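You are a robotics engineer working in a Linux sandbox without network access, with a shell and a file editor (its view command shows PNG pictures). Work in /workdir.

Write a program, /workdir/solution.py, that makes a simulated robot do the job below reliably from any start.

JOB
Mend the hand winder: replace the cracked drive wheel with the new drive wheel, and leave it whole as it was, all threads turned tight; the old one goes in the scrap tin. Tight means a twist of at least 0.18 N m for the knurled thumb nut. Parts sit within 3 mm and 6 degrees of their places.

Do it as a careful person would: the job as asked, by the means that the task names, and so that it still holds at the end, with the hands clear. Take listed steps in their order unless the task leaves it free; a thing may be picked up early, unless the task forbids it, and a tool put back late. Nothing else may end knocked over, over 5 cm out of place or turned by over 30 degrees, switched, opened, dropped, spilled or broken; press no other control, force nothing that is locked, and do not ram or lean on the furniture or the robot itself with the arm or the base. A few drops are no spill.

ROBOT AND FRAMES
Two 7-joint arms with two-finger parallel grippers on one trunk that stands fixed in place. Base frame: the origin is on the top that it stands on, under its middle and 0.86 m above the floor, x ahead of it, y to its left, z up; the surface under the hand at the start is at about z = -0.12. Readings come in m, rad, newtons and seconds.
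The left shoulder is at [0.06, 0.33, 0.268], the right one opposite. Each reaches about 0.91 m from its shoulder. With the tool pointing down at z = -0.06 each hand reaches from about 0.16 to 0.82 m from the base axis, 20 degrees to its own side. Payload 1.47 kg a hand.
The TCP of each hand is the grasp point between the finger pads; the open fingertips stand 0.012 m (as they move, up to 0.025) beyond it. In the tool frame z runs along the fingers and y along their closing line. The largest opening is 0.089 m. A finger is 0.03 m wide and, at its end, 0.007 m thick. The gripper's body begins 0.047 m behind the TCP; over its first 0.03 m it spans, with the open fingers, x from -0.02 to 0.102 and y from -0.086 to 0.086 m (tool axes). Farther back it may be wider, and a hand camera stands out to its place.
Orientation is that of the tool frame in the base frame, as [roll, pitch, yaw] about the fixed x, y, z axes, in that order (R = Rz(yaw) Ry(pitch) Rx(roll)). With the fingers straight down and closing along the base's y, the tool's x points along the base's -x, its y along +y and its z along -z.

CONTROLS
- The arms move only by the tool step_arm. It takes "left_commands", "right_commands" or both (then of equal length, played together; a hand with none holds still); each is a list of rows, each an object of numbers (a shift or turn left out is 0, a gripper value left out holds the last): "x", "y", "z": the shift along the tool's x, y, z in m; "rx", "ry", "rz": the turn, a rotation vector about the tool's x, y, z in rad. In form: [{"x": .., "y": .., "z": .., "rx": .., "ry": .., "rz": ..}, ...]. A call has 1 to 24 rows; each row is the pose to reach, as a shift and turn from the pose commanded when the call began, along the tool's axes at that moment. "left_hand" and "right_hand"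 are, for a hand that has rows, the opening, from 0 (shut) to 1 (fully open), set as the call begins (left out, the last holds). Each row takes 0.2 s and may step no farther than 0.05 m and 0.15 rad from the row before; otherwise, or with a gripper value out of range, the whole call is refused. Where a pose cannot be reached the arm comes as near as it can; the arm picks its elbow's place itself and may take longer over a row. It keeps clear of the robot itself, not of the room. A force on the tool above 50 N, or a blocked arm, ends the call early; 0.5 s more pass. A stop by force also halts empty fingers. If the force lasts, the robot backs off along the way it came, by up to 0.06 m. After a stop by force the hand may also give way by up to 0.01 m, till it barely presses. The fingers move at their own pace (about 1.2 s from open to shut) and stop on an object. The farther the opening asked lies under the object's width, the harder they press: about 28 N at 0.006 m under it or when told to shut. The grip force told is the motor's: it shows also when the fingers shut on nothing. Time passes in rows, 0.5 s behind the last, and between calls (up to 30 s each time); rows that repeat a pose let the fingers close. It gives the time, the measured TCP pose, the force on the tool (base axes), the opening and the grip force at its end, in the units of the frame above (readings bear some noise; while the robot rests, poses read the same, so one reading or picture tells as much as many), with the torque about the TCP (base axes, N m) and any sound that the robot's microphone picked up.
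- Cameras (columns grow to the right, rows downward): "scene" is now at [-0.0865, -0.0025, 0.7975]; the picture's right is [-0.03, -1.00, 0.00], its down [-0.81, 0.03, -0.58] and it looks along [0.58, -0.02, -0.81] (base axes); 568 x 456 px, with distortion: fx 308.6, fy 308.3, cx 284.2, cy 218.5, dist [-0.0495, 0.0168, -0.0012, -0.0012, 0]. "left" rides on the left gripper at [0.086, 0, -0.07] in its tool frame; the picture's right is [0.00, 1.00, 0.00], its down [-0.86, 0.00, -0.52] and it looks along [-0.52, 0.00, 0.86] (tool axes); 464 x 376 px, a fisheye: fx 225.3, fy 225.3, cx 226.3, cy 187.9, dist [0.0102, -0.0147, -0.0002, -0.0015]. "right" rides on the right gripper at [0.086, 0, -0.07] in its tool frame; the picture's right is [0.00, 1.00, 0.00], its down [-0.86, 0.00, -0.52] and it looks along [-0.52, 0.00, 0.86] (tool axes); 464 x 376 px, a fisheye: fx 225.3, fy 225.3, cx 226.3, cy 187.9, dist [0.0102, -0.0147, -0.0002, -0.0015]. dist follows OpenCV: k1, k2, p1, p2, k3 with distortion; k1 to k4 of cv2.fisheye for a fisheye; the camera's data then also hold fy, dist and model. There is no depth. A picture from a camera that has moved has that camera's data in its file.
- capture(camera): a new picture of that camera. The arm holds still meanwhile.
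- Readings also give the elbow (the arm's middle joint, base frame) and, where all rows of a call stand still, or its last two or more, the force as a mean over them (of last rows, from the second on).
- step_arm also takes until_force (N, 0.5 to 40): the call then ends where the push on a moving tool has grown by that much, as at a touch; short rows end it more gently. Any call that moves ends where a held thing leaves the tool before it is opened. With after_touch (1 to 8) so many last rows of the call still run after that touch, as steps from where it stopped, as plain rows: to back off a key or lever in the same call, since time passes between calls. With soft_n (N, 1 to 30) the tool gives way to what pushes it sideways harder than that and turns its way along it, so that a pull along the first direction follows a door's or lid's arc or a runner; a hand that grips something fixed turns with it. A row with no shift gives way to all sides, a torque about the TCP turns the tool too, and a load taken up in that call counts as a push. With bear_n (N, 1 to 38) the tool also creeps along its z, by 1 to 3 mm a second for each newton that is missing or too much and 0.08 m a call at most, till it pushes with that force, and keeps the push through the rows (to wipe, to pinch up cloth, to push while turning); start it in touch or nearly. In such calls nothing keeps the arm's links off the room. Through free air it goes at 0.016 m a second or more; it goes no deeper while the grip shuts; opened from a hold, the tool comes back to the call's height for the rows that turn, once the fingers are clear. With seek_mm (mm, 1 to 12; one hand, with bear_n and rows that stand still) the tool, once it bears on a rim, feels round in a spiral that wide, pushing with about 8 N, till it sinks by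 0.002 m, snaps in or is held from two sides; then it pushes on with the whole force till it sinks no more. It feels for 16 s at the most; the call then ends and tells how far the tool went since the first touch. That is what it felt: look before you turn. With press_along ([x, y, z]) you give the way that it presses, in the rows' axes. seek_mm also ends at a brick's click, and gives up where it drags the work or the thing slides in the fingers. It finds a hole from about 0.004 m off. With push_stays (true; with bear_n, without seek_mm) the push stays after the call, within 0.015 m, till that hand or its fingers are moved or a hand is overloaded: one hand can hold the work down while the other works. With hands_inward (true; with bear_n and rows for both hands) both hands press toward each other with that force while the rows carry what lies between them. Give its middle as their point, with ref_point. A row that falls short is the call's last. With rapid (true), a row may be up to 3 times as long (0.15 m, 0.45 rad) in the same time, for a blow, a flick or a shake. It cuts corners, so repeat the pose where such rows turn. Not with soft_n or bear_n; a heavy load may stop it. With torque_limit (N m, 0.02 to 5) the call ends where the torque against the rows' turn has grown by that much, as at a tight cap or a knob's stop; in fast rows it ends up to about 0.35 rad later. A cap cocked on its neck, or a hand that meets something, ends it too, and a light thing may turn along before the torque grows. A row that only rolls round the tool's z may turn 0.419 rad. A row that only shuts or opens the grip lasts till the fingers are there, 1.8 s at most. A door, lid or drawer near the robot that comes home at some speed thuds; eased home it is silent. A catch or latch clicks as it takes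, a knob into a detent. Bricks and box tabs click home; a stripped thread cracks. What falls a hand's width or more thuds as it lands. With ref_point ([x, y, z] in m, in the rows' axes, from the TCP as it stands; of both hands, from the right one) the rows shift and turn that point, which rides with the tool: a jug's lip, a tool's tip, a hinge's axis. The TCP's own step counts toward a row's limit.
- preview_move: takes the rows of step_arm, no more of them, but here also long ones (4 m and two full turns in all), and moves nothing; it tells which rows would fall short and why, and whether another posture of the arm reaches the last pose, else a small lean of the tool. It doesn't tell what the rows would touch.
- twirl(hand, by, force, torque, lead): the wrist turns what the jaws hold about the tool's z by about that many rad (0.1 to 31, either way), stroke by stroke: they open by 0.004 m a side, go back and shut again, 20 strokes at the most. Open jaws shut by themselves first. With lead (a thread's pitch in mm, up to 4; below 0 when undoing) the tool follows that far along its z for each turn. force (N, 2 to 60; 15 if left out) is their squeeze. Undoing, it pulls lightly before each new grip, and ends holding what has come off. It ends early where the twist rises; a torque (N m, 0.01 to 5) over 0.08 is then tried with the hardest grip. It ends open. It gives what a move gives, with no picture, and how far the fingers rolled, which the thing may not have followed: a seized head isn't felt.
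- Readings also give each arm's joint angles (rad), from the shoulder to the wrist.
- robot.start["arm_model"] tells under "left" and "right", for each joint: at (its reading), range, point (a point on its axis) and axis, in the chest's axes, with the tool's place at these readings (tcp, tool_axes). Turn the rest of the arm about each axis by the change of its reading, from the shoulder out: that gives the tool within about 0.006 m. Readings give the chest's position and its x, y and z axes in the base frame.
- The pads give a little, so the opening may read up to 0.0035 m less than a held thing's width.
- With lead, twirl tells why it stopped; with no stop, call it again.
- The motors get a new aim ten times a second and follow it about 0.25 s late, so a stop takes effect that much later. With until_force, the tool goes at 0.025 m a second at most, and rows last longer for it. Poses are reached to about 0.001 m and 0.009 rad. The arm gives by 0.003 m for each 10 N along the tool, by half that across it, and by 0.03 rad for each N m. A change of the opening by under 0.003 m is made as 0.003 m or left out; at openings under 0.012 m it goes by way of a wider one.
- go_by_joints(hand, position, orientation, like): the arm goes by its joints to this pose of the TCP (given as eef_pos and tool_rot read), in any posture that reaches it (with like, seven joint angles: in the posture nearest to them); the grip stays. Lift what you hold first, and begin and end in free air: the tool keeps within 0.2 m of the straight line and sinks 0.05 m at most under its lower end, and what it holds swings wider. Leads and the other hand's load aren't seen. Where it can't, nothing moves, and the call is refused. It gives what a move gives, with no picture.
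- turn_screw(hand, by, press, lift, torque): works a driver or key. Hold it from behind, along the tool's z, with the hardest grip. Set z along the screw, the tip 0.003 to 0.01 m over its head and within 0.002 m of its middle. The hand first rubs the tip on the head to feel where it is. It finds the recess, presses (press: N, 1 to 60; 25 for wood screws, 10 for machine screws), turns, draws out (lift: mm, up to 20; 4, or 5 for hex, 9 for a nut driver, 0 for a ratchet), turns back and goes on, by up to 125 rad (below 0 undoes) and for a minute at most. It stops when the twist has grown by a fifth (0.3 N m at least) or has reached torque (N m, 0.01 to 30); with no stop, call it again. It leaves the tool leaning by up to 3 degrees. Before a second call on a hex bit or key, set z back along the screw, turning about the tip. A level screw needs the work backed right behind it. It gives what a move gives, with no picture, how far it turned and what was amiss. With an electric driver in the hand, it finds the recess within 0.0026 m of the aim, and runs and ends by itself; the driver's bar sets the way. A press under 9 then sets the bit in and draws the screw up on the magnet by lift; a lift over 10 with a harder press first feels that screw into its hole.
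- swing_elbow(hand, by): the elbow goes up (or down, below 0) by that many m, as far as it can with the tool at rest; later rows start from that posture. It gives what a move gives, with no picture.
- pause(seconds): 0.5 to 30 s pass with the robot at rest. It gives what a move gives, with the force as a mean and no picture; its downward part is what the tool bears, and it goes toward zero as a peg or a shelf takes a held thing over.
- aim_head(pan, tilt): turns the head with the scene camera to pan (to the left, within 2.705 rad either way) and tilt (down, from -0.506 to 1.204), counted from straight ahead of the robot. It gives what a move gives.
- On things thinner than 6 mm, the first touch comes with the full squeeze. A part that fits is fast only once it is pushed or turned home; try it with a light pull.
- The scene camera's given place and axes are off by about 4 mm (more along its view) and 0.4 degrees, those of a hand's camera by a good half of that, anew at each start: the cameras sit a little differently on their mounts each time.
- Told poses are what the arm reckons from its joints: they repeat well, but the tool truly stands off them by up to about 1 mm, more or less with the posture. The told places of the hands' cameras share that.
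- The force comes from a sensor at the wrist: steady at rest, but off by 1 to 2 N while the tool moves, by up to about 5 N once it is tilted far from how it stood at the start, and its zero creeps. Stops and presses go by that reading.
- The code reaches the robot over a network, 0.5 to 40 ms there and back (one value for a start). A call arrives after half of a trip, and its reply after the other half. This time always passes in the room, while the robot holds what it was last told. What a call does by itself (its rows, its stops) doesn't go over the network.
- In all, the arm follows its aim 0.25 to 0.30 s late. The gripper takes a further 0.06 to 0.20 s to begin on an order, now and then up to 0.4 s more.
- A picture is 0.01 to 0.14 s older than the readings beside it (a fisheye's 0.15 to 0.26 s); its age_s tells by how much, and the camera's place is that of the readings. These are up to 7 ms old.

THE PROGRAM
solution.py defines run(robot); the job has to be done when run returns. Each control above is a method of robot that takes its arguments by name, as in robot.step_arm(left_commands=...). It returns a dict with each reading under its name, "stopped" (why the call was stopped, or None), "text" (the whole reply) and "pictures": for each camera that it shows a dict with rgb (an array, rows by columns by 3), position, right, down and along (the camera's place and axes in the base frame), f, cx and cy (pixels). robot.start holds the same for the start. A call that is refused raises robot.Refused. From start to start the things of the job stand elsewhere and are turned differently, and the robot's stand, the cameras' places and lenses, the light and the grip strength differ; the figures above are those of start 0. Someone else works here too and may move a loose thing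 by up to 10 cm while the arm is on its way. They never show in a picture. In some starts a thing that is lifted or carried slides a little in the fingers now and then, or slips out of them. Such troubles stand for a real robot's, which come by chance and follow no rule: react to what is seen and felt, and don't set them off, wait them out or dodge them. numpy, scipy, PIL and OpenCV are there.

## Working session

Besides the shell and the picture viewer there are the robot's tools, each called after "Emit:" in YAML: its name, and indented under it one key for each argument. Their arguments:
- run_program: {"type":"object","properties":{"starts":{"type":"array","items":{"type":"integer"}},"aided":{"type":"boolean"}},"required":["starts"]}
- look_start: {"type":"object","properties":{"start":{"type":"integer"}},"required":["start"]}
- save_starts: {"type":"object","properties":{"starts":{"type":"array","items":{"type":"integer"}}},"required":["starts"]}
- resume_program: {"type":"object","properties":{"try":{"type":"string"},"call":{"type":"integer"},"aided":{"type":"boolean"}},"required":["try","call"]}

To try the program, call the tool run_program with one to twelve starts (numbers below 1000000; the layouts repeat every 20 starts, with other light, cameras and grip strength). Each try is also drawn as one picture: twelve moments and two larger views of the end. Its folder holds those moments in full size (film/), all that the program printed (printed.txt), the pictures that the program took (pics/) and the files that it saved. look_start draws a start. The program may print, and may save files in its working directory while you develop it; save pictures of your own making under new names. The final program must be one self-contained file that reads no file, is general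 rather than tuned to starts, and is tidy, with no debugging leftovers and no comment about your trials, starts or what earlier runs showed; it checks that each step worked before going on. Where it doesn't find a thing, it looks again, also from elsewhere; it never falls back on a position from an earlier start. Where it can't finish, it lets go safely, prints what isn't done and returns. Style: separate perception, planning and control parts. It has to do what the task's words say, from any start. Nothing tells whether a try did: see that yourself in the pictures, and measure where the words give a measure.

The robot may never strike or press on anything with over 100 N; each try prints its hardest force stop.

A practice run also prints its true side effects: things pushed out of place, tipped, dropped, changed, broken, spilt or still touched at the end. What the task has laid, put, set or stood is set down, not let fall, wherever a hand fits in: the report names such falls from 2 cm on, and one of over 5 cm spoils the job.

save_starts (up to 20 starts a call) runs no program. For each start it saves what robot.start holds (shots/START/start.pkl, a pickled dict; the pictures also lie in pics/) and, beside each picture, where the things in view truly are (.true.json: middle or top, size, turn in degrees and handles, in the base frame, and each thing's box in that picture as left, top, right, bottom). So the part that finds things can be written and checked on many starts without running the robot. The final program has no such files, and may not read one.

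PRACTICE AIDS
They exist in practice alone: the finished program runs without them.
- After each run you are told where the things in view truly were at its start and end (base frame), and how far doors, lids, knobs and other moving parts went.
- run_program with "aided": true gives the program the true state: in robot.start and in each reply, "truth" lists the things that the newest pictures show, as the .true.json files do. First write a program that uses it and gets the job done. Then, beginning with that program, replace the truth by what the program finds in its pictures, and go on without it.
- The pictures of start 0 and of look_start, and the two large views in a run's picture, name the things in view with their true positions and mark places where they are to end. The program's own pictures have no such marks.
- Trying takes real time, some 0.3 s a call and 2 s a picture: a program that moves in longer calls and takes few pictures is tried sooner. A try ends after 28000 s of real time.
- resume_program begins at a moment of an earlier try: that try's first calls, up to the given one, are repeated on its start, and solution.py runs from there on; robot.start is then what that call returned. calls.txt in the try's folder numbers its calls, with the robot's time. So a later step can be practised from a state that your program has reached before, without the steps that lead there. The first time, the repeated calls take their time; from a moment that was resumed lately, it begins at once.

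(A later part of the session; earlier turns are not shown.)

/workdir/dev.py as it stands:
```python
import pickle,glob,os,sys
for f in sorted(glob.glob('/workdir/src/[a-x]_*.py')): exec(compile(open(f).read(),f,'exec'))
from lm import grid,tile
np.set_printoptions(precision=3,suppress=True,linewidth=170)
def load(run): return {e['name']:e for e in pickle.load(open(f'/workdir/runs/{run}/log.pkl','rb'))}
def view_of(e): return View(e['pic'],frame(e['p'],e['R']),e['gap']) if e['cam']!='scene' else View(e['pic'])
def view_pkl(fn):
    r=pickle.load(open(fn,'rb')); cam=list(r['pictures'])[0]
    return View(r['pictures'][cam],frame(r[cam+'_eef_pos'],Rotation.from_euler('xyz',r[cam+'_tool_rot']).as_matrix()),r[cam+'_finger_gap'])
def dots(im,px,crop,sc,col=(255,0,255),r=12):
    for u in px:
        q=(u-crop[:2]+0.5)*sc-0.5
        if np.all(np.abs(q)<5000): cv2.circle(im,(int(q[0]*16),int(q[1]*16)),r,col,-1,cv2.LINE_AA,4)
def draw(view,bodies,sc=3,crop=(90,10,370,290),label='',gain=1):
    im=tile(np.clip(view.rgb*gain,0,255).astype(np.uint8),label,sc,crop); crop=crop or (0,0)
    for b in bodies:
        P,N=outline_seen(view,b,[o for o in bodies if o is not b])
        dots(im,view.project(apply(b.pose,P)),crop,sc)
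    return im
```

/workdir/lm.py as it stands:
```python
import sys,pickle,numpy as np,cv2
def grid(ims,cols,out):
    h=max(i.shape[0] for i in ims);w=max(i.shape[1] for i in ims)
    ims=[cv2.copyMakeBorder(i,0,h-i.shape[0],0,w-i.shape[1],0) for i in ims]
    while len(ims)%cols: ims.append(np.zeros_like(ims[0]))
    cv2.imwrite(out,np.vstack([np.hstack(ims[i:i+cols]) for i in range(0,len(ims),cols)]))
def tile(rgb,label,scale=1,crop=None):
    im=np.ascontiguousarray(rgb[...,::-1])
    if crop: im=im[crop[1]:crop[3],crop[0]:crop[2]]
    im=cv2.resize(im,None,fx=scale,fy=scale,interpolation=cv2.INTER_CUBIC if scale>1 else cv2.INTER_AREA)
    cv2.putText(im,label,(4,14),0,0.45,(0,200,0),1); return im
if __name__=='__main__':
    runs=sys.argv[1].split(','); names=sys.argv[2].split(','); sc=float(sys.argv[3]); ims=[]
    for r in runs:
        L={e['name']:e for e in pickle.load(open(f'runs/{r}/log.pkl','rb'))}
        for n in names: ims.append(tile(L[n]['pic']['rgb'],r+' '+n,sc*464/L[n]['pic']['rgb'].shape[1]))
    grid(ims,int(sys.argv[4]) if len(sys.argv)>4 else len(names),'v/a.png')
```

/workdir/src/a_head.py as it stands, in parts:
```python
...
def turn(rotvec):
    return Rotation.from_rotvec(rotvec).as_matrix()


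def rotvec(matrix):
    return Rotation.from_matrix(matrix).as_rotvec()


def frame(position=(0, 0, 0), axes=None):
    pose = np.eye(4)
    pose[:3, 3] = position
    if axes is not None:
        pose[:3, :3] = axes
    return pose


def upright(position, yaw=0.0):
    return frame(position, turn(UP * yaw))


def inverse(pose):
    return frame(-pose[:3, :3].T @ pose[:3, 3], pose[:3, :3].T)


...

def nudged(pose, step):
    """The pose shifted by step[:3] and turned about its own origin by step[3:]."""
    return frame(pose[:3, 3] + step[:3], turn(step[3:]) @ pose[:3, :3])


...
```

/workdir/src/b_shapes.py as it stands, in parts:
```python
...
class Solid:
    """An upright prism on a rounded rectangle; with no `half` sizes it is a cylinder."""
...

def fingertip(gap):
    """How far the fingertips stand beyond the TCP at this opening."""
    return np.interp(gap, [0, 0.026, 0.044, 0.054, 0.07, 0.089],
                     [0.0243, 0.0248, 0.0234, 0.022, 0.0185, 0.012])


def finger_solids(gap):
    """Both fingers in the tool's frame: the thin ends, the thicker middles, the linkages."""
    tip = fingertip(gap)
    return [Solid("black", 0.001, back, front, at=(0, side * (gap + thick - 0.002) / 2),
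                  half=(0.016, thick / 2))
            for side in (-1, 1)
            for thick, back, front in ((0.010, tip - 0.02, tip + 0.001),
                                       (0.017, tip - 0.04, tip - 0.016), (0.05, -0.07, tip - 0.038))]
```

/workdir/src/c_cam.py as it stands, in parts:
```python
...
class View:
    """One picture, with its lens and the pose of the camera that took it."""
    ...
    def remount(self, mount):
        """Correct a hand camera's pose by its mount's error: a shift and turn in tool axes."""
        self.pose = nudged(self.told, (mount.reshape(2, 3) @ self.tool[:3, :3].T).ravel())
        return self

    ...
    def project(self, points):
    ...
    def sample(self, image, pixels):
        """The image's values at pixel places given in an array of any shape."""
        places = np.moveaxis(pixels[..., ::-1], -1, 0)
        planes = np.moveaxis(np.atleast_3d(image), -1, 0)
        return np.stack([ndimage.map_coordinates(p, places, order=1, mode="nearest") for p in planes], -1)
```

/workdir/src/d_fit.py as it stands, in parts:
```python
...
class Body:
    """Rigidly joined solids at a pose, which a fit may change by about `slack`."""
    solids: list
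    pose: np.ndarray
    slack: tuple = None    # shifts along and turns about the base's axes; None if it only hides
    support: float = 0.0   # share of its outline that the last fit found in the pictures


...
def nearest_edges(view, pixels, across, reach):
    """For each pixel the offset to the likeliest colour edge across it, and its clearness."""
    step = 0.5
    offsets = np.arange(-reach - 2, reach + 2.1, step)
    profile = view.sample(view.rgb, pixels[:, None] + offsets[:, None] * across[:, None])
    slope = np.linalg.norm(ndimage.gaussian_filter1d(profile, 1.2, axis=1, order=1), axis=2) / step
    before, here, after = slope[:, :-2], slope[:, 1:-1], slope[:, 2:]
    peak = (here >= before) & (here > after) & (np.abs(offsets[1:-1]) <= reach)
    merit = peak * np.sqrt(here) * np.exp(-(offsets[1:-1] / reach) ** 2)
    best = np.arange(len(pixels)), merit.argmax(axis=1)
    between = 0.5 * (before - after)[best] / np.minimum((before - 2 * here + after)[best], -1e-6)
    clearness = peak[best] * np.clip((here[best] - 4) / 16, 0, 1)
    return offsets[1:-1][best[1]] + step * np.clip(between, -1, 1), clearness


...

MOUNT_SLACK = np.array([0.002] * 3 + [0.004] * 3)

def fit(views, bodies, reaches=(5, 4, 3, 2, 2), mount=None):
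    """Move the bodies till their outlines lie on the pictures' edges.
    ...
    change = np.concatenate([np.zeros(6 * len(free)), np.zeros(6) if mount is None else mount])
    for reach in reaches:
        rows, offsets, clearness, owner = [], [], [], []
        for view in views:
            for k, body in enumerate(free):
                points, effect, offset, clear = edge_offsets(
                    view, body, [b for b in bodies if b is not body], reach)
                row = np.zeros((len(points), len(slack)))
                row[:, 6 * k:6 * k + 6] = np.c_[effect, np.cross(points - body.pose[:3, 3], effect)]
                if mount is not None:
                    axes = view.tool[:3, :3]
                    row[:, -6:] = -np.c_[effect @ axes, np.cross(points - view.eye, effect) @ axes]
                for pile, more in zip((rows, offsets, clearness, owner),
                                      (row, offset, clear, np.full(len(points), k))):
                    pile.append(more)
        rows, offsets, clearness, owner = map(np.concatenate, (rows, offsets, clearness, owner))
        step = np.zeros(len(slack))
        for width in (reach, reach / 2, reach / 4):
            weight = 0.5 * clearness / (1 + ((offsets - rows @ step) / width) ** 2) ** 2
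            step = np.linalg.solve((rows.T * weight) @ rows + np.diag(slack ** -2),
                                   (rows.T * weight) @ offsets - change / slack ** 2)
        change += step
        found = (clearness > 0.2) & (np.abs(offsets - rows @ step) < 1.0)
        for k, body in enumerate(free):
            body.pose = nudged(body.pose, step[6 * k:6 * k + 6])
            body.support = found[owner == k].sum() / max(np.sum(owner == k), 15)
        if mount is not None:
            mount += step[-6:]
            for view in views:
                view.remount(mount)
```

```bash
cd /workdir; python3 - <<'E'
s=open('src/b_shapes.py').read()
a=s.index('def fingertip')
s=s[:a]+'''AXLE, POST = 0.0288, 0.09     # from the winder's middle; its x points to the flywheel

BASE = [Solid("blue", 0.004, 0, 0.016, (0.005, 0.0038), half=(0.1075, 0.0499)),
        *[Solid("blue", 0.008, 0.016, 0.040, at=(x, 0)) for x in (-POST, POST)],
        *[Solid("steel", 0.003, 0.040, 0.057, at=(x, 0)) for x in (-POST, POST)],
        Solid("steel", 0.0108, 0.016, 0.018, (0, 0), (-AXLE, 0)),
        Solid("steel", 0.004, 0.018, 0.045, (0, 0.002), (-AXLE, 0)),
        Solid("steel", 0.0379, 0.030, 0.032, (0.001, 0.001), (AXLE, 0)),
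        Solid("steel", 0.0078, 0.032, 0.065, (0, 0.003), (AXLE, 0))]
SHAFT = [Solid("brass", 0.012, 0.014, 0.0145, (0, 0)), Solid("brass", 0.0081, 0.0145, 0.052, (0, 0.004))]
OLD_WHEEL = [Solid("dark", 0.019, 0, 0.014, (0.002, 0.002)), *SHAFT]
NEW_WHEEL = [Solid("red", 0.019, 0, 0.014, (0.002, 0.002)), *SHAFT]
PLATE = [Solid("cream", 0.012, 0, 0.008, (0, 0), half=(0.105, 0.022),
               holes=((-POST, 0.0041), (-AXLE, 0.0091), (AXLE, 0.0091), (POST, 0.0041)))]
NUT = [Solid("brass", 0.0132, 0.004, 0.016, (0.002, 0.002))]
CRANK = [Solid("dark", 0.0269, 0, 0.014, (0.002, 0.0032)), Solid("dark", 0.012, 0.014, 0.020),
         Solid("brown", 0.0057, 0.014, 0.038, (0, 0.0026), (0.0207, 0))]
CORE = [Solid("brass", 0.0219, 0, 0.0037, (0.0005, 0.0005)),
        Solid("brass", 0.0152, 0.0037, 0.062, (0, 0.0028), taper=0.0026)]


'''+s[a:]
s=s.replace('''Solid("black", 0.001, back, front, at=''','''Solid("dark", 0.001, back, front, at=''')
open('src/b_shapes.py','w').write(s)
s=open('src/d_fit.py').read()
s=s.replace('''    return offsets[1:-1][best[1]] + step * np.clip(between, -1, 1), clearness
''','''    offset = offsets[1:-1][best[1]] + step * np.clip(between, -1, 1)
    # A bright side glows a little into a dark one.
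    inner, outer = (view.sample(view.rgb, pixels + (offset + k)[:, None] * across).mean(axis=1)
                    for k in (-2, 2))
    return offset - 0.45 * (inner - outer) / (inner + outer + 20), clearness
''')
s=s.replace("slack: tuple = None    # shifts along and turns about the base's axes; None if it only hides","slack: tuple = None    # shifts along and turns about its own axes; None if it only hides")
s=s.replace('''                row[:, 6 * k:6 * k + 6] = np.c_[effect, np.cross(points - body.pose[:3, 3], effect)]
                if mount is not None:
                    axes = view.tool[:3, :3]
                    row[:, -6:] = -np.c_[effect @ axes, np.cross(points - view.eye, effect) @ axes]
''','''                row[:, 6 * k:6 * k + 6] = effect_of_step(points - body.pose[:3, 3], effect, body.pose)
                if mount is not None:
                    row[:, -6:] = -effect_of_step(points - view.eye, effect, view.tool)
''')
s=s.replace("body.pose = nudged(body.pose, step[6 * k:6 * k + 6])","body.pose = nudged(body.pose, step[6 * k:6 * k + 6], body.pose)")
s=s.replace('''MOUNT_SLACK =''','''def effect_of_step(levers, effect, axes):
    """How points' edges move with a shift along and a turn about the axes of a pose."""
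    return np.c_[effect @ axes[:3, :3], np.cross(levers, effect) @ axes[:3, :3]]


MOUNT_SLACK =''')
open('src/d_fit.py','w').write(s)
s=open('src/a_head.py').read()
s=s.replace('''def nudged(pose, step):
    """The pose shifted by step[:3] and turned about its own origin by step[3:]."""
    return frame(pose[:3, 3] + step[:3], turn(step[3:]) @ pose[:3, :3])''','''def nudged(pose, step, axes):
    """The pose shifted by step[:3] and turned in place by step[3:], in another pose's axes."""
    shift, spin = step.reshape(2, 3) @ axes[:3, :3].T
    return frame(pose[:3, 3] + shift, turn(spin) @ pose[:3, :3])''')
open('src/a_head.py','w').write(s)
s=open('src/c_cam.py').read()
s=s.replace("nudged(self.told, (mount.reshape(2, 3) @ self.tool[:3, :3].T).ravel())","nudged(self.told, mount, self.tool)")
open('src/c_cam.py','w').write(s)
E
cat >> dev.py <<'E'
from dataclasses import replace
def _mounted(solids,u,z): return [replace(s,bottom=s.bottom+z,top=s.top+z,at=(s.at[0]+u,s.at[1])) for s in solids]
_WS=[BASE,_mounted(OLD_WHEEL,-AXLE,0.018),_mounted(PLATE,0,0.04),_mounted(NUT,POST,0.048),_mounted(NUT,-POST,0.048),_mounted(CRANK,AXLE,0.05),_mounted(CORE,-AXLE,0.05)]
def WS(k): return sum(_WS[:k],[])
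RUNS=[('012_start0',upright([0.568,-0.1,-0.112],-np.pi/2)),('012_start3',upright([0.568,-0.1,-0.112],-np.pi/2)),('012_start6',upright([0.332,0.1,0.008],np.pi/2)),('012_start13',upright([0.332,0.1,0.008],np.pi/2))]
def calib(L,tag,W,names=('hi','0','r0','r1','r2','r3')):
    vs=[view_of(L[f'cal{tag}_{n}']) for n in names]
    b=Body(WS(7 if tag=='A' else 5),W,(0.003,0.003,0.0,0.002,0.002,0.01)); m=np.zeros(6)
    fit(vs,[b],(6,5,4,3,2,2),m); return m,b,vs
E
cat > t5.py <<'E'
exec(open('dev.py').read())
for run,W in RUNS:
    L=load(run); M={}
    for tag in 'AB':
        m,b,vs=calib(L,tag,W); M[tag]=m; print(run,tag,m*1e3,(b.pose[:3,3]-W[:3,3])*1e3,round(b.support,2))
        m2,b,vs=calib(L,tag,W,('r0','r1','r2','r3')); print('      4 views ',m2*1e3,(b.pose[:3,3]-W[:3,3])*1e3)
    for n,S,nm,tag,z in [('core',CORE,'winding core','A',0.05),('krank',CRANK,'hand crank','A',0.05),('krank2',CRANK,'hand crank','A',0),('core2',CORE,'winding core','A',0),('wheel',NEW_WHEEL,'drive wheel','B',0)]:
        e=L[n+'_at']; t=[t for t in e['truth'] if t['name']==nm and 'centre' in t]
        if not t or (run=='012_start3' and n=='wheel'): continue
        t=t[0]; v=view_of(e).remount(M[tag])
        b=Body(S,upright([*t['centre'][:2],W[2,3]+z],np.radians(t['yaw']+180)),(0.003,0.003,0,0,0,0.05)); fit([v],[b])
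        H=inverse(view_of(L[n+'_grip']).tool)@b.pose; print('  ',n,'at',H[:3,3]*1e3,round(b.support,2))
        for s in ['_grip','_up','_over']:
            e=L[n+s]; v=view_of(e).remount(M[tag]); out=''
            for sl in [(0.002,0.002,0.002,0.03,0.03,0.1),(0.002,0.002,0.002,0.003,0.003,0.1)]:
                c=Body(S,v.tool@H,sl); fit([v],[c]); D=inverse(v.tool@H)@c.pose
                out+=f'{D[:3,3]*1e3} {np.degrees(rotvec(D[:3,:3]))} {c.support:.2f} | '
            print('        ',s,out)
E
python3 t5.py 2>&1 | sed 's/  */ /g' | cut -c1-170
```

```text
012_start0 A [ 1.665 -1.21 -1.208 0.285 -2.175 -0.316] [-0.904 -0.286 0. ] 0.87
 4 views [ 1.485 -1.13 -1.18 1.226 -1.496 -0.374] [-0.792 -0.255 -0. ]
012_start0 B [ 0.32 2.114 -2.819 5.667 1.707 -1.69 ] [-0.029 -0.007 -0. ] 0.84
 4 views [ 0.522 1.222 -2.756 1.023 0.674 -1.674] [-0.008 -0.019 -0. ]
 core at [ 0.666 -1.051 48.495] 0.79
 _grip [0.065 0.308 0.132] [0.095 0.078 0.055] 0.68 | [0.075 0.256 0.159] [0.006 0.001 0.029] 0.68 | 
 _up [ 0.532 0.515 -0.072] [0.182 0.171 0.036] 0.66 | [0.527 0.41 0.01 ] [ 0.01 0.001 -0.002] 0.69 | 
 _over [ 0.369 0.415 -0.069] [-0.005 -0.121 0.052] 0.84 | [ 0.373 0.419 -0.125] [-0.004 -0.002 0.047] 0.83 | 
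 krank at [-0.866 -0.734 24.2 ] 0.73
 _grip [ 0.415 0.164 -0.629] [0.189 0.102 0.268] 0.63 | [ 0.49 0.156 -0.7 ] [ 0.003 0.002 -0.002] 0.65 | 
 _up [ 0.405 0.443 -0.709] [0.087 0.571 0.202] 0.71 | [ 0.663 0.459 -0.934] [0.002 0.012 0.04 ] 0.69 | 
 _over [ 1.027 0.16 -1.032] [0.332 0.55 0.898] 0.60 | [ 1.118 0.178 -1.151] [0.005 0.009 0.363] 0.60 | 
 krank2 at [-0.392 0.118 24.2 ] 0.63
 _grip [-0.05 -0.422 -0.028] [-0.211 0.38 -0.405] 0.66 | [ 0.189 -0.438 -0.243] [-0.004 0.006 -0.118] 0.64 | 
 _up [-0.104 -0.784 0.144] [0.186 0.198 0.408] 0.64 | [-0.018 -0.784 0.066] [0.004 0.004 0.176] 0.64 | 
 _over [ 0.238 -0.529 -0.264] [0.276 0.199 0.659] 0.58 | [ 0.39 -0.517 -0.385] [0.005 0.004 0.259] 0.58 | 
 core2 at [-0.404 0.294 48.1 ] 0.87
 _grip [ 0.274 -0.613 0.188] [ 0.06 -0.105 0.029] 0.82 | [ 0.268 -0.642 0.15 ] [ 0.007 -0.001 0.013] 0.81 | 
 _up [-0.028 -0.848 -1.324] [-0.104 -0.584 -0.03 ] 0.78 | [-0.019 -0.823 -1.563] [-0.003 -0.008 -0.037] 0.77 | 
 _over [ 0.318 -0.427 -1.476] [ 0.014 -0.533 0.041] 0.88 | [ 0.353 -0.411 -1.74 ] [ 0.003 -0.006 0.021] 0.87 | 
 wheel at [-12.148 0.777 48.089] 0.91
 _grip [ 0.004 -0.035 0.377] [-0.358 -0.205 0.01 ] 0.91 | [-0.048 -0.1 0.749] [-0.007 -0.004 0.015] 0.90 | 
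 _up [ 0.151 -0.169 0.235] [-0.246 -0.143 0.01 ] 0.93 | [ 0.118 -0.201 0.459] [-0.005 -0.004 0.018] 0.93 | 
 _over [-0.065 -0.254 0.114] [-0.16 -0.035 -0. ] 0.93 | [-0.071 -0.267 0.236] [-0.003 -0.001 0.002] 0.90 | 
012_start3 A [-1.711 1.062 1.466 -6.178 -1.054 -0.618] [-0.702 1.068 0. ] 0.82
 4 views [-1.638 1.311 1.844 -2.572 -2.975 -0.644] [-0.457 1.15 0. ]
012_start3 B [ 0.994 -0.696 1.151 -3.221 -5.137 -0.363] [-0.9 0.806 0. ] 0.87
 4 views [ 0.814 -0.855 1.377 -3.284 -4.762 -0.313] [-0.766 0.737 0. ]
 core at [ 0.179 -0.94 48.304] 0.8
 _grip [-0.429 1.238 0.673] [0.305 0.166 0.02 ] 0.68 | [-0.373 1.09 0.713] [ 0.026 -0. -0.029] 0.67 | 
 _up [-0.709 1.489 1.005] [0.508 0.327 0.113] 0.68 | [-0.719 1.315 1.159] [ 0.041 0.002 -0.079] 0.67 | 
 _over [-0.301 1.171 0.772] [ 0.226 -0.002 0.125] 0.74 | [-0.256 1.081 0.743] [ 0.023 -0.001 0.067] 0.75 | 
 krank at [-0.119 -0.146 24.3 ] 0.72
 _grip [ 0.312 0.398 -0.206] [0.109 0.286 0.51 ] 0.69 | [ 0.444 0.395 -0.335] [0.002 0.006 0.371] 0.68 | 
 _up [-0.298 0.197 -0.211] [-0.014 0.165 0.405] 0.67 | [-0.233 0.201 -0.268] [-0.001 0.004 0.401] 0.67 | 
 _over [ 0.531 -0.171 -0.554] [0.193 0.433 0.819] 0.53 | [ 0.567 -0.163 -0.642] [0.003 0.005 0.54 ] 0.53 | 
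 krank2 at [ 0.493 0.414 24.801] 0.66
 _grip [-0.342 -0.339 0.334] [0.132 0.242 0.436] 0.58 | [-0.213 -0.348 0.218] [0.004 0.005 0.294] 0.59 | 
 _up [-0.006 -0.442 -0.023] [-0.01 0.229 -0.125] 0.61 | [ 0.079 -0.44 -0.097] [-0.001 0.005 -0.123] 0.61 | 
 _over [ 0.195 -0.262 -0.171] [-0.083 0.274 0.148] 0.59 | [ 0.296 -0.292 -0.272] [-0.001 0.005 0.337] 0.59 | 
 core2 at [ 0.928 0.926 47.999] 0.88
 _grip [-0.069 -0.894 0.379] [-0.092 -0.14 0.006] 0.77 | [-0.063 -0.859 0.312] [-0.009 -0. 0.016] 0.77 | 
 _up [ 0.028 -0.864 0.151] [-0.038 0.046 0.026] 0.70 | [ 0.024 -0.85 0.173] [-0.007 0.001 0.029] 0.70 | 
 _over [-0.462 -0.627 0.211] [-0.087 -0.091 0.019] 0.80 | [-0.452 -0.593 0.165] [-0.011 0. 0.035] 0.79 | 
012_start6 A [ 0.381 -2.175 0.861 -3.304 -1.696 -0.169] [-0.024 0.455 -0. ] 0.89
 4 views [ 0.317 -2.208 0.718 -3.201 -0.76 -0.202] [-0.073 0.537 -0. ]
012_start6 B [ 1.007 -1.079 -1.891 -8.916 -1.157 0.528] [-0.795 -0.907 -0. ] 0.89
 4 views [ 1.114 -0.179 -1.896 -3.118 -1.801 0.356] [-0.912 -1.026 0. ]
 core at [ 0.077 -0.009 48.001] 0.88
 _grip [-0.166 -0.036 1.345] [-0.079 0.103 0.131] 0.82 | [-0.181 0.01 1.394] [-0.011 0.002 0.111] 0.83 | 
 _up [-0.182 0.134 1.075] [0.087 0.13 0.045] 0.84 | [-0.188 0.09 1.135] [0.008 0.002 0.036] 0.85 | 
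 _over [ 0.027 -0.049 0.966] [-0.167 0.389 0.063] 0.79 | [0.027 0.02 1.124] [-0.015 0.005 0.055] 0.81 | 
 krank at [-0.312 -0.149 23.8 ] 0.76
 _grip [0.031 0.137 0.075] [0.038 0.152 0.41 ] 0.76 | [ 0.113 0.133 -0.003] [0. 0.003 0.374] 0.77 | 
 _up [-0.04 0.307 -0.146] [0.183 0.094 1.024] 0.75 | [-0.004 0.296 -0.187] [0.003 0.001 0.809] 0.76 | 
 _over [-0.402 0.303 -0.108] [-0.165 -0.019 -0.565] 0.64 | [-0.425 0.296 -0.101] [-0.003 -0.001 -0.336] 0.61 | 
 krank2 at [ 0.976 0.427 23.994] 0.72
 _grip [-0.249 -0.324 0.216] [0.006 0.23 0.067] 0.68 | [-0.125 -0.325 0.102] [0. 0.004 0.065] 0.68 | 
 _up [ 0.059 -0.164 -0.076] [-0.01 -0.105 1.162] 0.69 | [ 0.021 -0.163 -0.044] [-0. -0.002 1.195] 0.69 | 
 _over [-0.094 -0.116 0.365] [-0.444 0.469 -0.899] 0.60 | [ 0.074 -0.187 0.173] [-0.005 0.004 0.337] 0.55 | 
 core2 at [ 1.005 0.472 48.5 ] 0.89
 _grip [ 1.067 -0.4 -0.204] [-0.332 -0.141 0.048] 0.71 | [ 0.967 -0.207 -0.21 ] [-0.017 -0.003 0.089] 0.66 | 
 _up [ 0.77 -0.592 0.263] [-0.144 0.081 -0.008] 0.80 | [ 0.785 -0.528 0.286] [-0.015 0.001 0.022] 0.81 | 
 _over [ 0.691 -0.164 0.081] [-0.133 0.061 0.059] 0.70 | [ 0.677 -0.109 0.112] [-0.014 0. 0.094] 0.70 | 
 wheel at [ 0.391 -0.568 50.198] 0.93
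 _grip [0.176 0.418 0.734] [ 0.116 -0.539 0.004] 0.93 | [0.15 0.38 0.889] [ 0.002 -0.007 0.004] 0.94 | 
 _up [0.09 0.525 0.731] [-0.021 -0.269 -0.004] 1.00 | [0.088 0.51 0.844] [ 0.001 -0.004 -0.003] 1.00 | 
 _over [0.112 0.211 0.866] [-0.203 -0.541 0.003] 0.95 | [0.122 0.207 1.11 ] [-0.003 -0.007 0.004] 0.95 | 
012_start13 A [-2.017 0.33 4.54 -0.221 -2.855 -0.125] [-0.027 -1.698 0. ] 0.89
 4 views [-2.197 0.259 4.38 -0.181 -1.592 -0.286] [-0.087 -1.666 -0. ]
012_start13 B [ 0.61 -0.639 -0.218 -0.101 0.561 0.135] [-0.861 0.997 -0. ] 0.89
 4 views [ 0.402 -0.755 -0.44 -1.5 1.77 0.148] [-0.78 1.014 -0. ]
 core at [ 0.58 0.629 48. ] 0.82
 _grip [ 0.299 -0.841 -0.156] [-0.845 -0.115 -0.016] 0.83 | [ 0.166 -0.652 0.019] [-0.019 -0.001 0.081] 0.71 | 
 _up [ 0.681 -1.016 -0.252] [-0.871 -0.14 0.056] 0.69 | [ 0.614 -0.864 -0.254] [-0.024 -0.002 0.128] 0.61 | 
 _over [ 0.537 -0.781 -0.041] [-0.907 -0.141 0.034] 0.76 | [ 0.353 -0.686 0.329] [-0.015 0. 0.057] 0.63 | 
 krank at [ 0.254 0.72 24.102] 0.62
 _grip [ 0.444 -0.408 -0.911] [0.068 0.683 0.213] 0.67 | [ 0.791 -0.428 -1.227] [0.001 0.013 0.177] 0.66 | 
 _up [ 0.614 -0.725 -1.23 ] [0.169 0.431 0.947] 0.65 | [ 0.786 -0.719 -1.381] [0.003 0.011 0.742] 0.65 | 
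 _over [ 0.938 -0.374 -1.093] [-0.186 0.668 -0.057] 0.59 | [ 1.195 -0.414 -1.342] [-0.003 0.011 0.281] 0.58 | 
 krank2 at [ 1.557 0.111 24. ] 0.52
 _grip [ 0.75 -0.007 -0.545] [0.177 0.698 0.279] 0.54 | [ 1.044 0.011 -0.837] [0.003 0.011 0.016] 0.53 | 
 _up [ 0.941 -0.073 -0.848] [-0.063 0.36 -0.171] 0.64 | [ 1.077 -0.066 -0.95 ] [-0.001 0.008 -0.182] 0.66 | 
 _over [ 1.186 0.363 -0.965] [-0.28 0.655 -0.27 ] 0.55 | [ 1.368 0.289 -1.179] [-0.004 0.009 0.245] 0.55 | 
 core2 at [-0.304 0.553 47.899] 0.77
 _grip [ 0.443 -0.242 -1.156] [-0.037 -0.45 -0.004] 0.73 | [ 0.467 -0.233 -1.355] [-0.004 -0.005 -0. ] 0.74 | 
 _up [-0.078 -0.271 -1.286] [ 0.009 -0.383 -0.047] 0.67 | [-0.066 -0.282 -1.443] [ 0.002 -0.005 -0.038] 0.68 | 
 _over [ 0.456 -0.662 -0.97 ] [-0.2 -0.362 -0.031] 0.79 | [ 0.453 -0.611 -1.112] [-0.018 -0.004 0.066] 0.81 | 
 wheel at [ 0.083 -1.547 52.588] 0.25
 _grip [ 0.138 -0.35 0.602] [-0.091 -0.539 -0.006] 0.28 | [-0.256 -0.189 0.655] [ 0.001 -0.003 -0.007] 0.29 | 
 _up [ 1.017 -0.868 0.286] [-0.151 -0.541 0.013] 0.91 | [ 0.95 -0.818 0.36 ] [-0.003 -0.007 0.016] 0.90 | 
 _over [ 1.002 -0.959 0.141] [-0.093 -0.425 0.002] 0.93 | [ 0.944 -0.914 0.202] [-0.002 -0.006 0.001] 0.91 | 
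```

```bash
cd /workdir; cat > t6.py <<'E'
exec(open('dev.py').read())
import json
ims=[]
for s in range(20):
    st=pickle.load(open(f'shots/{s}/start.pkl','rb')); v=View(st['pictures']['scene'])
    T={t['name']:t for t in json.load(open(glob.glob(f'shots/{s}/**/*scene*.true.json',recursive=True)[0])) if 'centre' in t} if 0 else None
    f=glob.glob(f'shots/{s}/**/*scene*.true.json',recursive=True)[0]; J=json.load(open(f))
    if s==0: print(type(J), list(J)[:5] if isinstance(J,dict) else J[0], [k for k in st])
    J=J if isinstance(J,list) else J[list(J)[0]]
    b=[t for t in J if t['name']=='mending board']
    c=v.project(np.array(b[0]['centre'])) if b else np.array([284,228]); x0=int(np.clip(c[0]-140,0,288)); y0=int(np.clip(c[1]-80,0,296))
    ims.append(tile(v.rgb.astype(np.uint8),str(s),1.7,(x0,y0,x0+280,y0+160)))
grid(ims,4,'v/a.png')
E
python3 t6.py
```

```text
<class 'dict'> ['time_s', 'things'] ['stopped', 'text', 'time', 'left_eef_pos', 'left_tool_rot', 'left_contact_force', 'left_wrist_torque', 'left_finger_gap', 'left_grip_force', 'left_joint angles', 'left_elbow', 'right_eef_pos', 'right_tool_rot', 'right_contact_force', 'right_wrist_torque', 'right_finger_gap', 'right_grip_force', 'right_joint angles', 'right_elbow', 'chest position', 'chest axes', 'head pan, tilt', 'pictures', 'arm_model']Traceback (most recent call last):
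  File "/workdir/t6.py", line 10, in <module>
    b=[t for t in J if t['name']=='mending board']
                  ^
TypeError: 'float' object is not iterable
```

View /workdir/v/a.png

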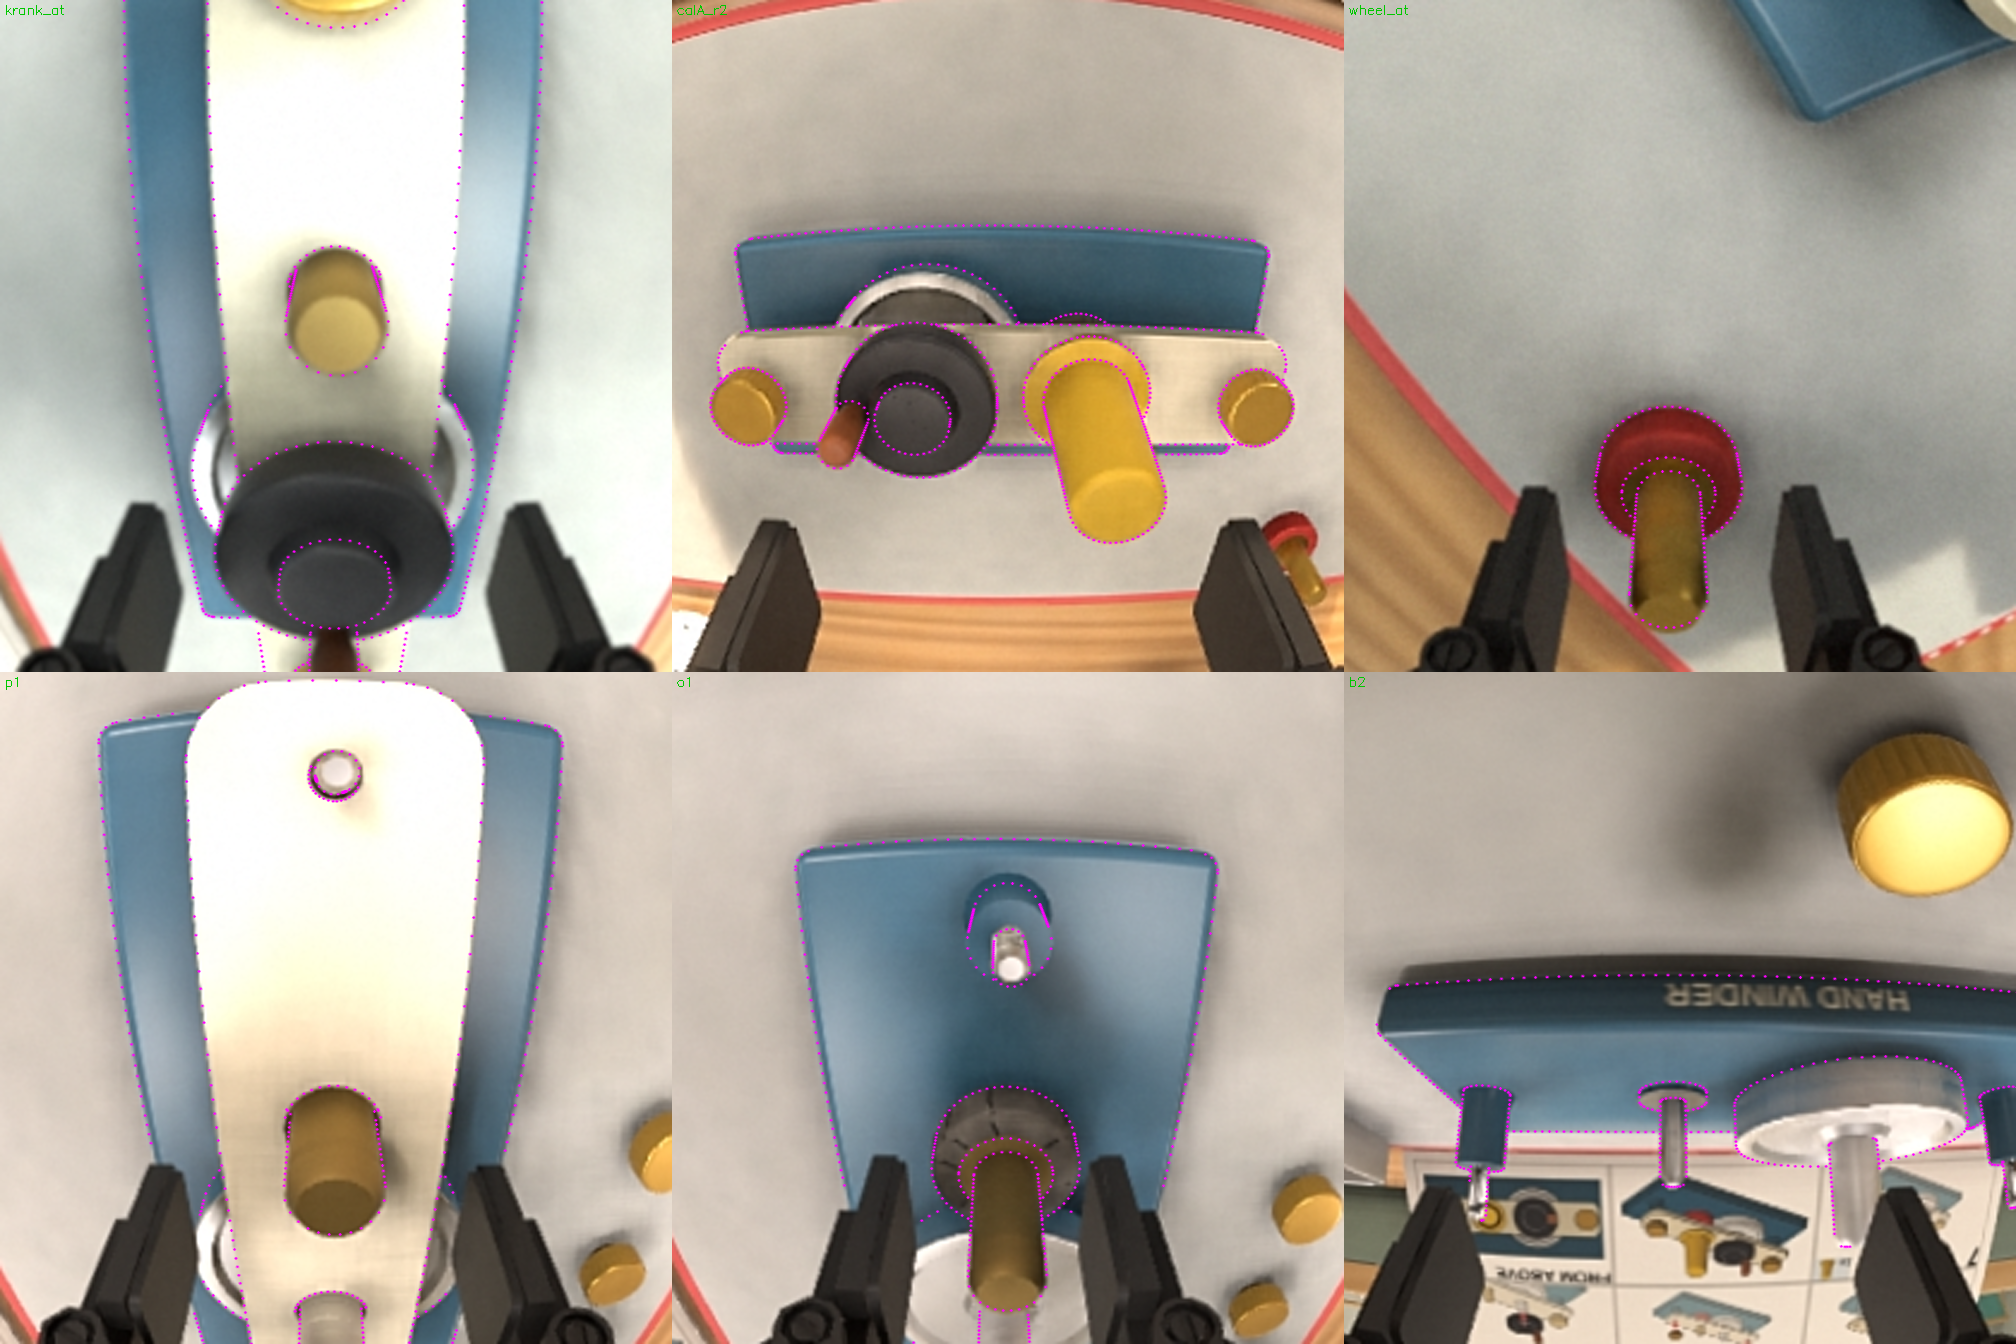

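```bash
cd /workdir; cat >> dev.py <<'E'
import json
def shot(s):
    st=pickle.load(open(f'/workdir/shots/{s}/start.pkl','rb')); T={}
    for f in glob.glob(f'/workdir/shots/{s}/**/*.true.json',recursive=True):
        T.update({t['name']:t for t in json.load(open(f))['things'] if 'centre' in t})
    return st,T
E
cat > t6.py <<'E'
exec(open('dev.py').read())
ims=[]
for s in range(20):
    st,T=shot(s); v=View(st['pictures']['scene'])
    c=v.project(np.array(T['mending board']['centre'])); x0=int(np.clip(c[0]-140,0,288)); y0=int(np.clip(c[1]-80,0,296))
    ims.append(tile(v.rgb.astype(np.uint8),str(s),1.7,(x0,y0,x0+280,y0+160)))
    print(s,np.round(st['left_eef_pos'],2),np.round(st['right_eef_pos'],2),st['head pan, tilt'],T.get('drive wheel',{}).get('centre'))
grid(ims,4,'v/a.png')
E
python3 t6.py
```

```text
0 [0.45 0.11 0.2 ] [ 0.48 -0.24  0.21] [-0.035, 0.948] [0.687, 0.078, -0.086]
1 [0.6  0.13 0.19] [ 0.53 -0.4   0.24] [-0.25, 0.88] [0.645, 0.18, -0.086]
2 [0.49 0.28 0.26] [ 0.46 -0.08  0.28] [-0.023, 1.009] [0.33, -0.121, 0.034]
3 [0.61 0.19 0.17] [ 0.35 -0.18  0.15] [0.323, 0.77] [0.707, 0.007, -0.086]
4 [0.44 0.15 0.22] [ 0.33 -0.2   0.17] [0.122, 0.949] [0.609, 0.101, -0.086]
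5 [0.5  0.44 0.26] [ 0.51 -0.08  0.27] [-0.063, 1.045] [0.264, -0.049, 0.034]
6 [0.38 0.26 0.34] [ 0.46 -0.05  0.27] [0.225, 1.201] [0.214, -0.068, 0.034]
7 [0.28 0.66 0.25] [ 0.38 -0.09  0.33] [-0.009, 1.066] [0.237, -0.058, 0.034]
8 [0.53 0.18 0.18] [ 0.53 -0.31  0.2 ] [0.195, 0.831] [0.634, 0.046, -0.086]
9 [0.4  0.24 0.27] [ 0.45 -0.12  0.28] [0.026, 1.086] [0.2, -0.123, 0.031]
10 [0.35 0.3  0.33] [ 0.39 -0.04  0.3 ] [0.082, 1.077] [0.239, 0.047, 0.034]
11 [0.45 0.09 0.23] [ 0.32 -0.23  0.16] [0.105, 0.963] [0.669, 0.028, -0.086]
12 [0.45 0.1  0.22] [ 0.51 -0.34  0.17] [0.059, 0.956] [0.597, 0.083, -0.086]
13 [0.51 0.4  0.28] [ 0.52 -0.05  0.34] [-0.29, 1.201] [0.15, -0.128, 0.031]
14 [0.55 0.11 0.17] [ 0.46 -0.25  0.22] [-0.079, 0.93] [0.724, 0.064, -0.086]
15 [0.59 0.18 0.14] [ 0.54 -0.32  0.22] [-0.01, 0.939] [0.672, -0.012, -0.086]
16 [0.51 0.18 0.14] [ 0.54 -0.37  0.22] [-0.028, 0.771] [0.601, 0.133, -0.086]
17 [0.39 0.25 0.28] [ 0.39 -0.03  0.28] [-0.072, 1.086] [0.188, -0.128, 0.034]
18 [0.38 0.27 0.35] [ 0.45 -0.11  0.28] [0.068, 1.086] [0.237, 0.006, 0.034]
19 [0.45 0.12 0.22] [ 0.54 -0.3   0.2 ] [-0.03, 0.93] [0.723, 0.162, -0.086]
```

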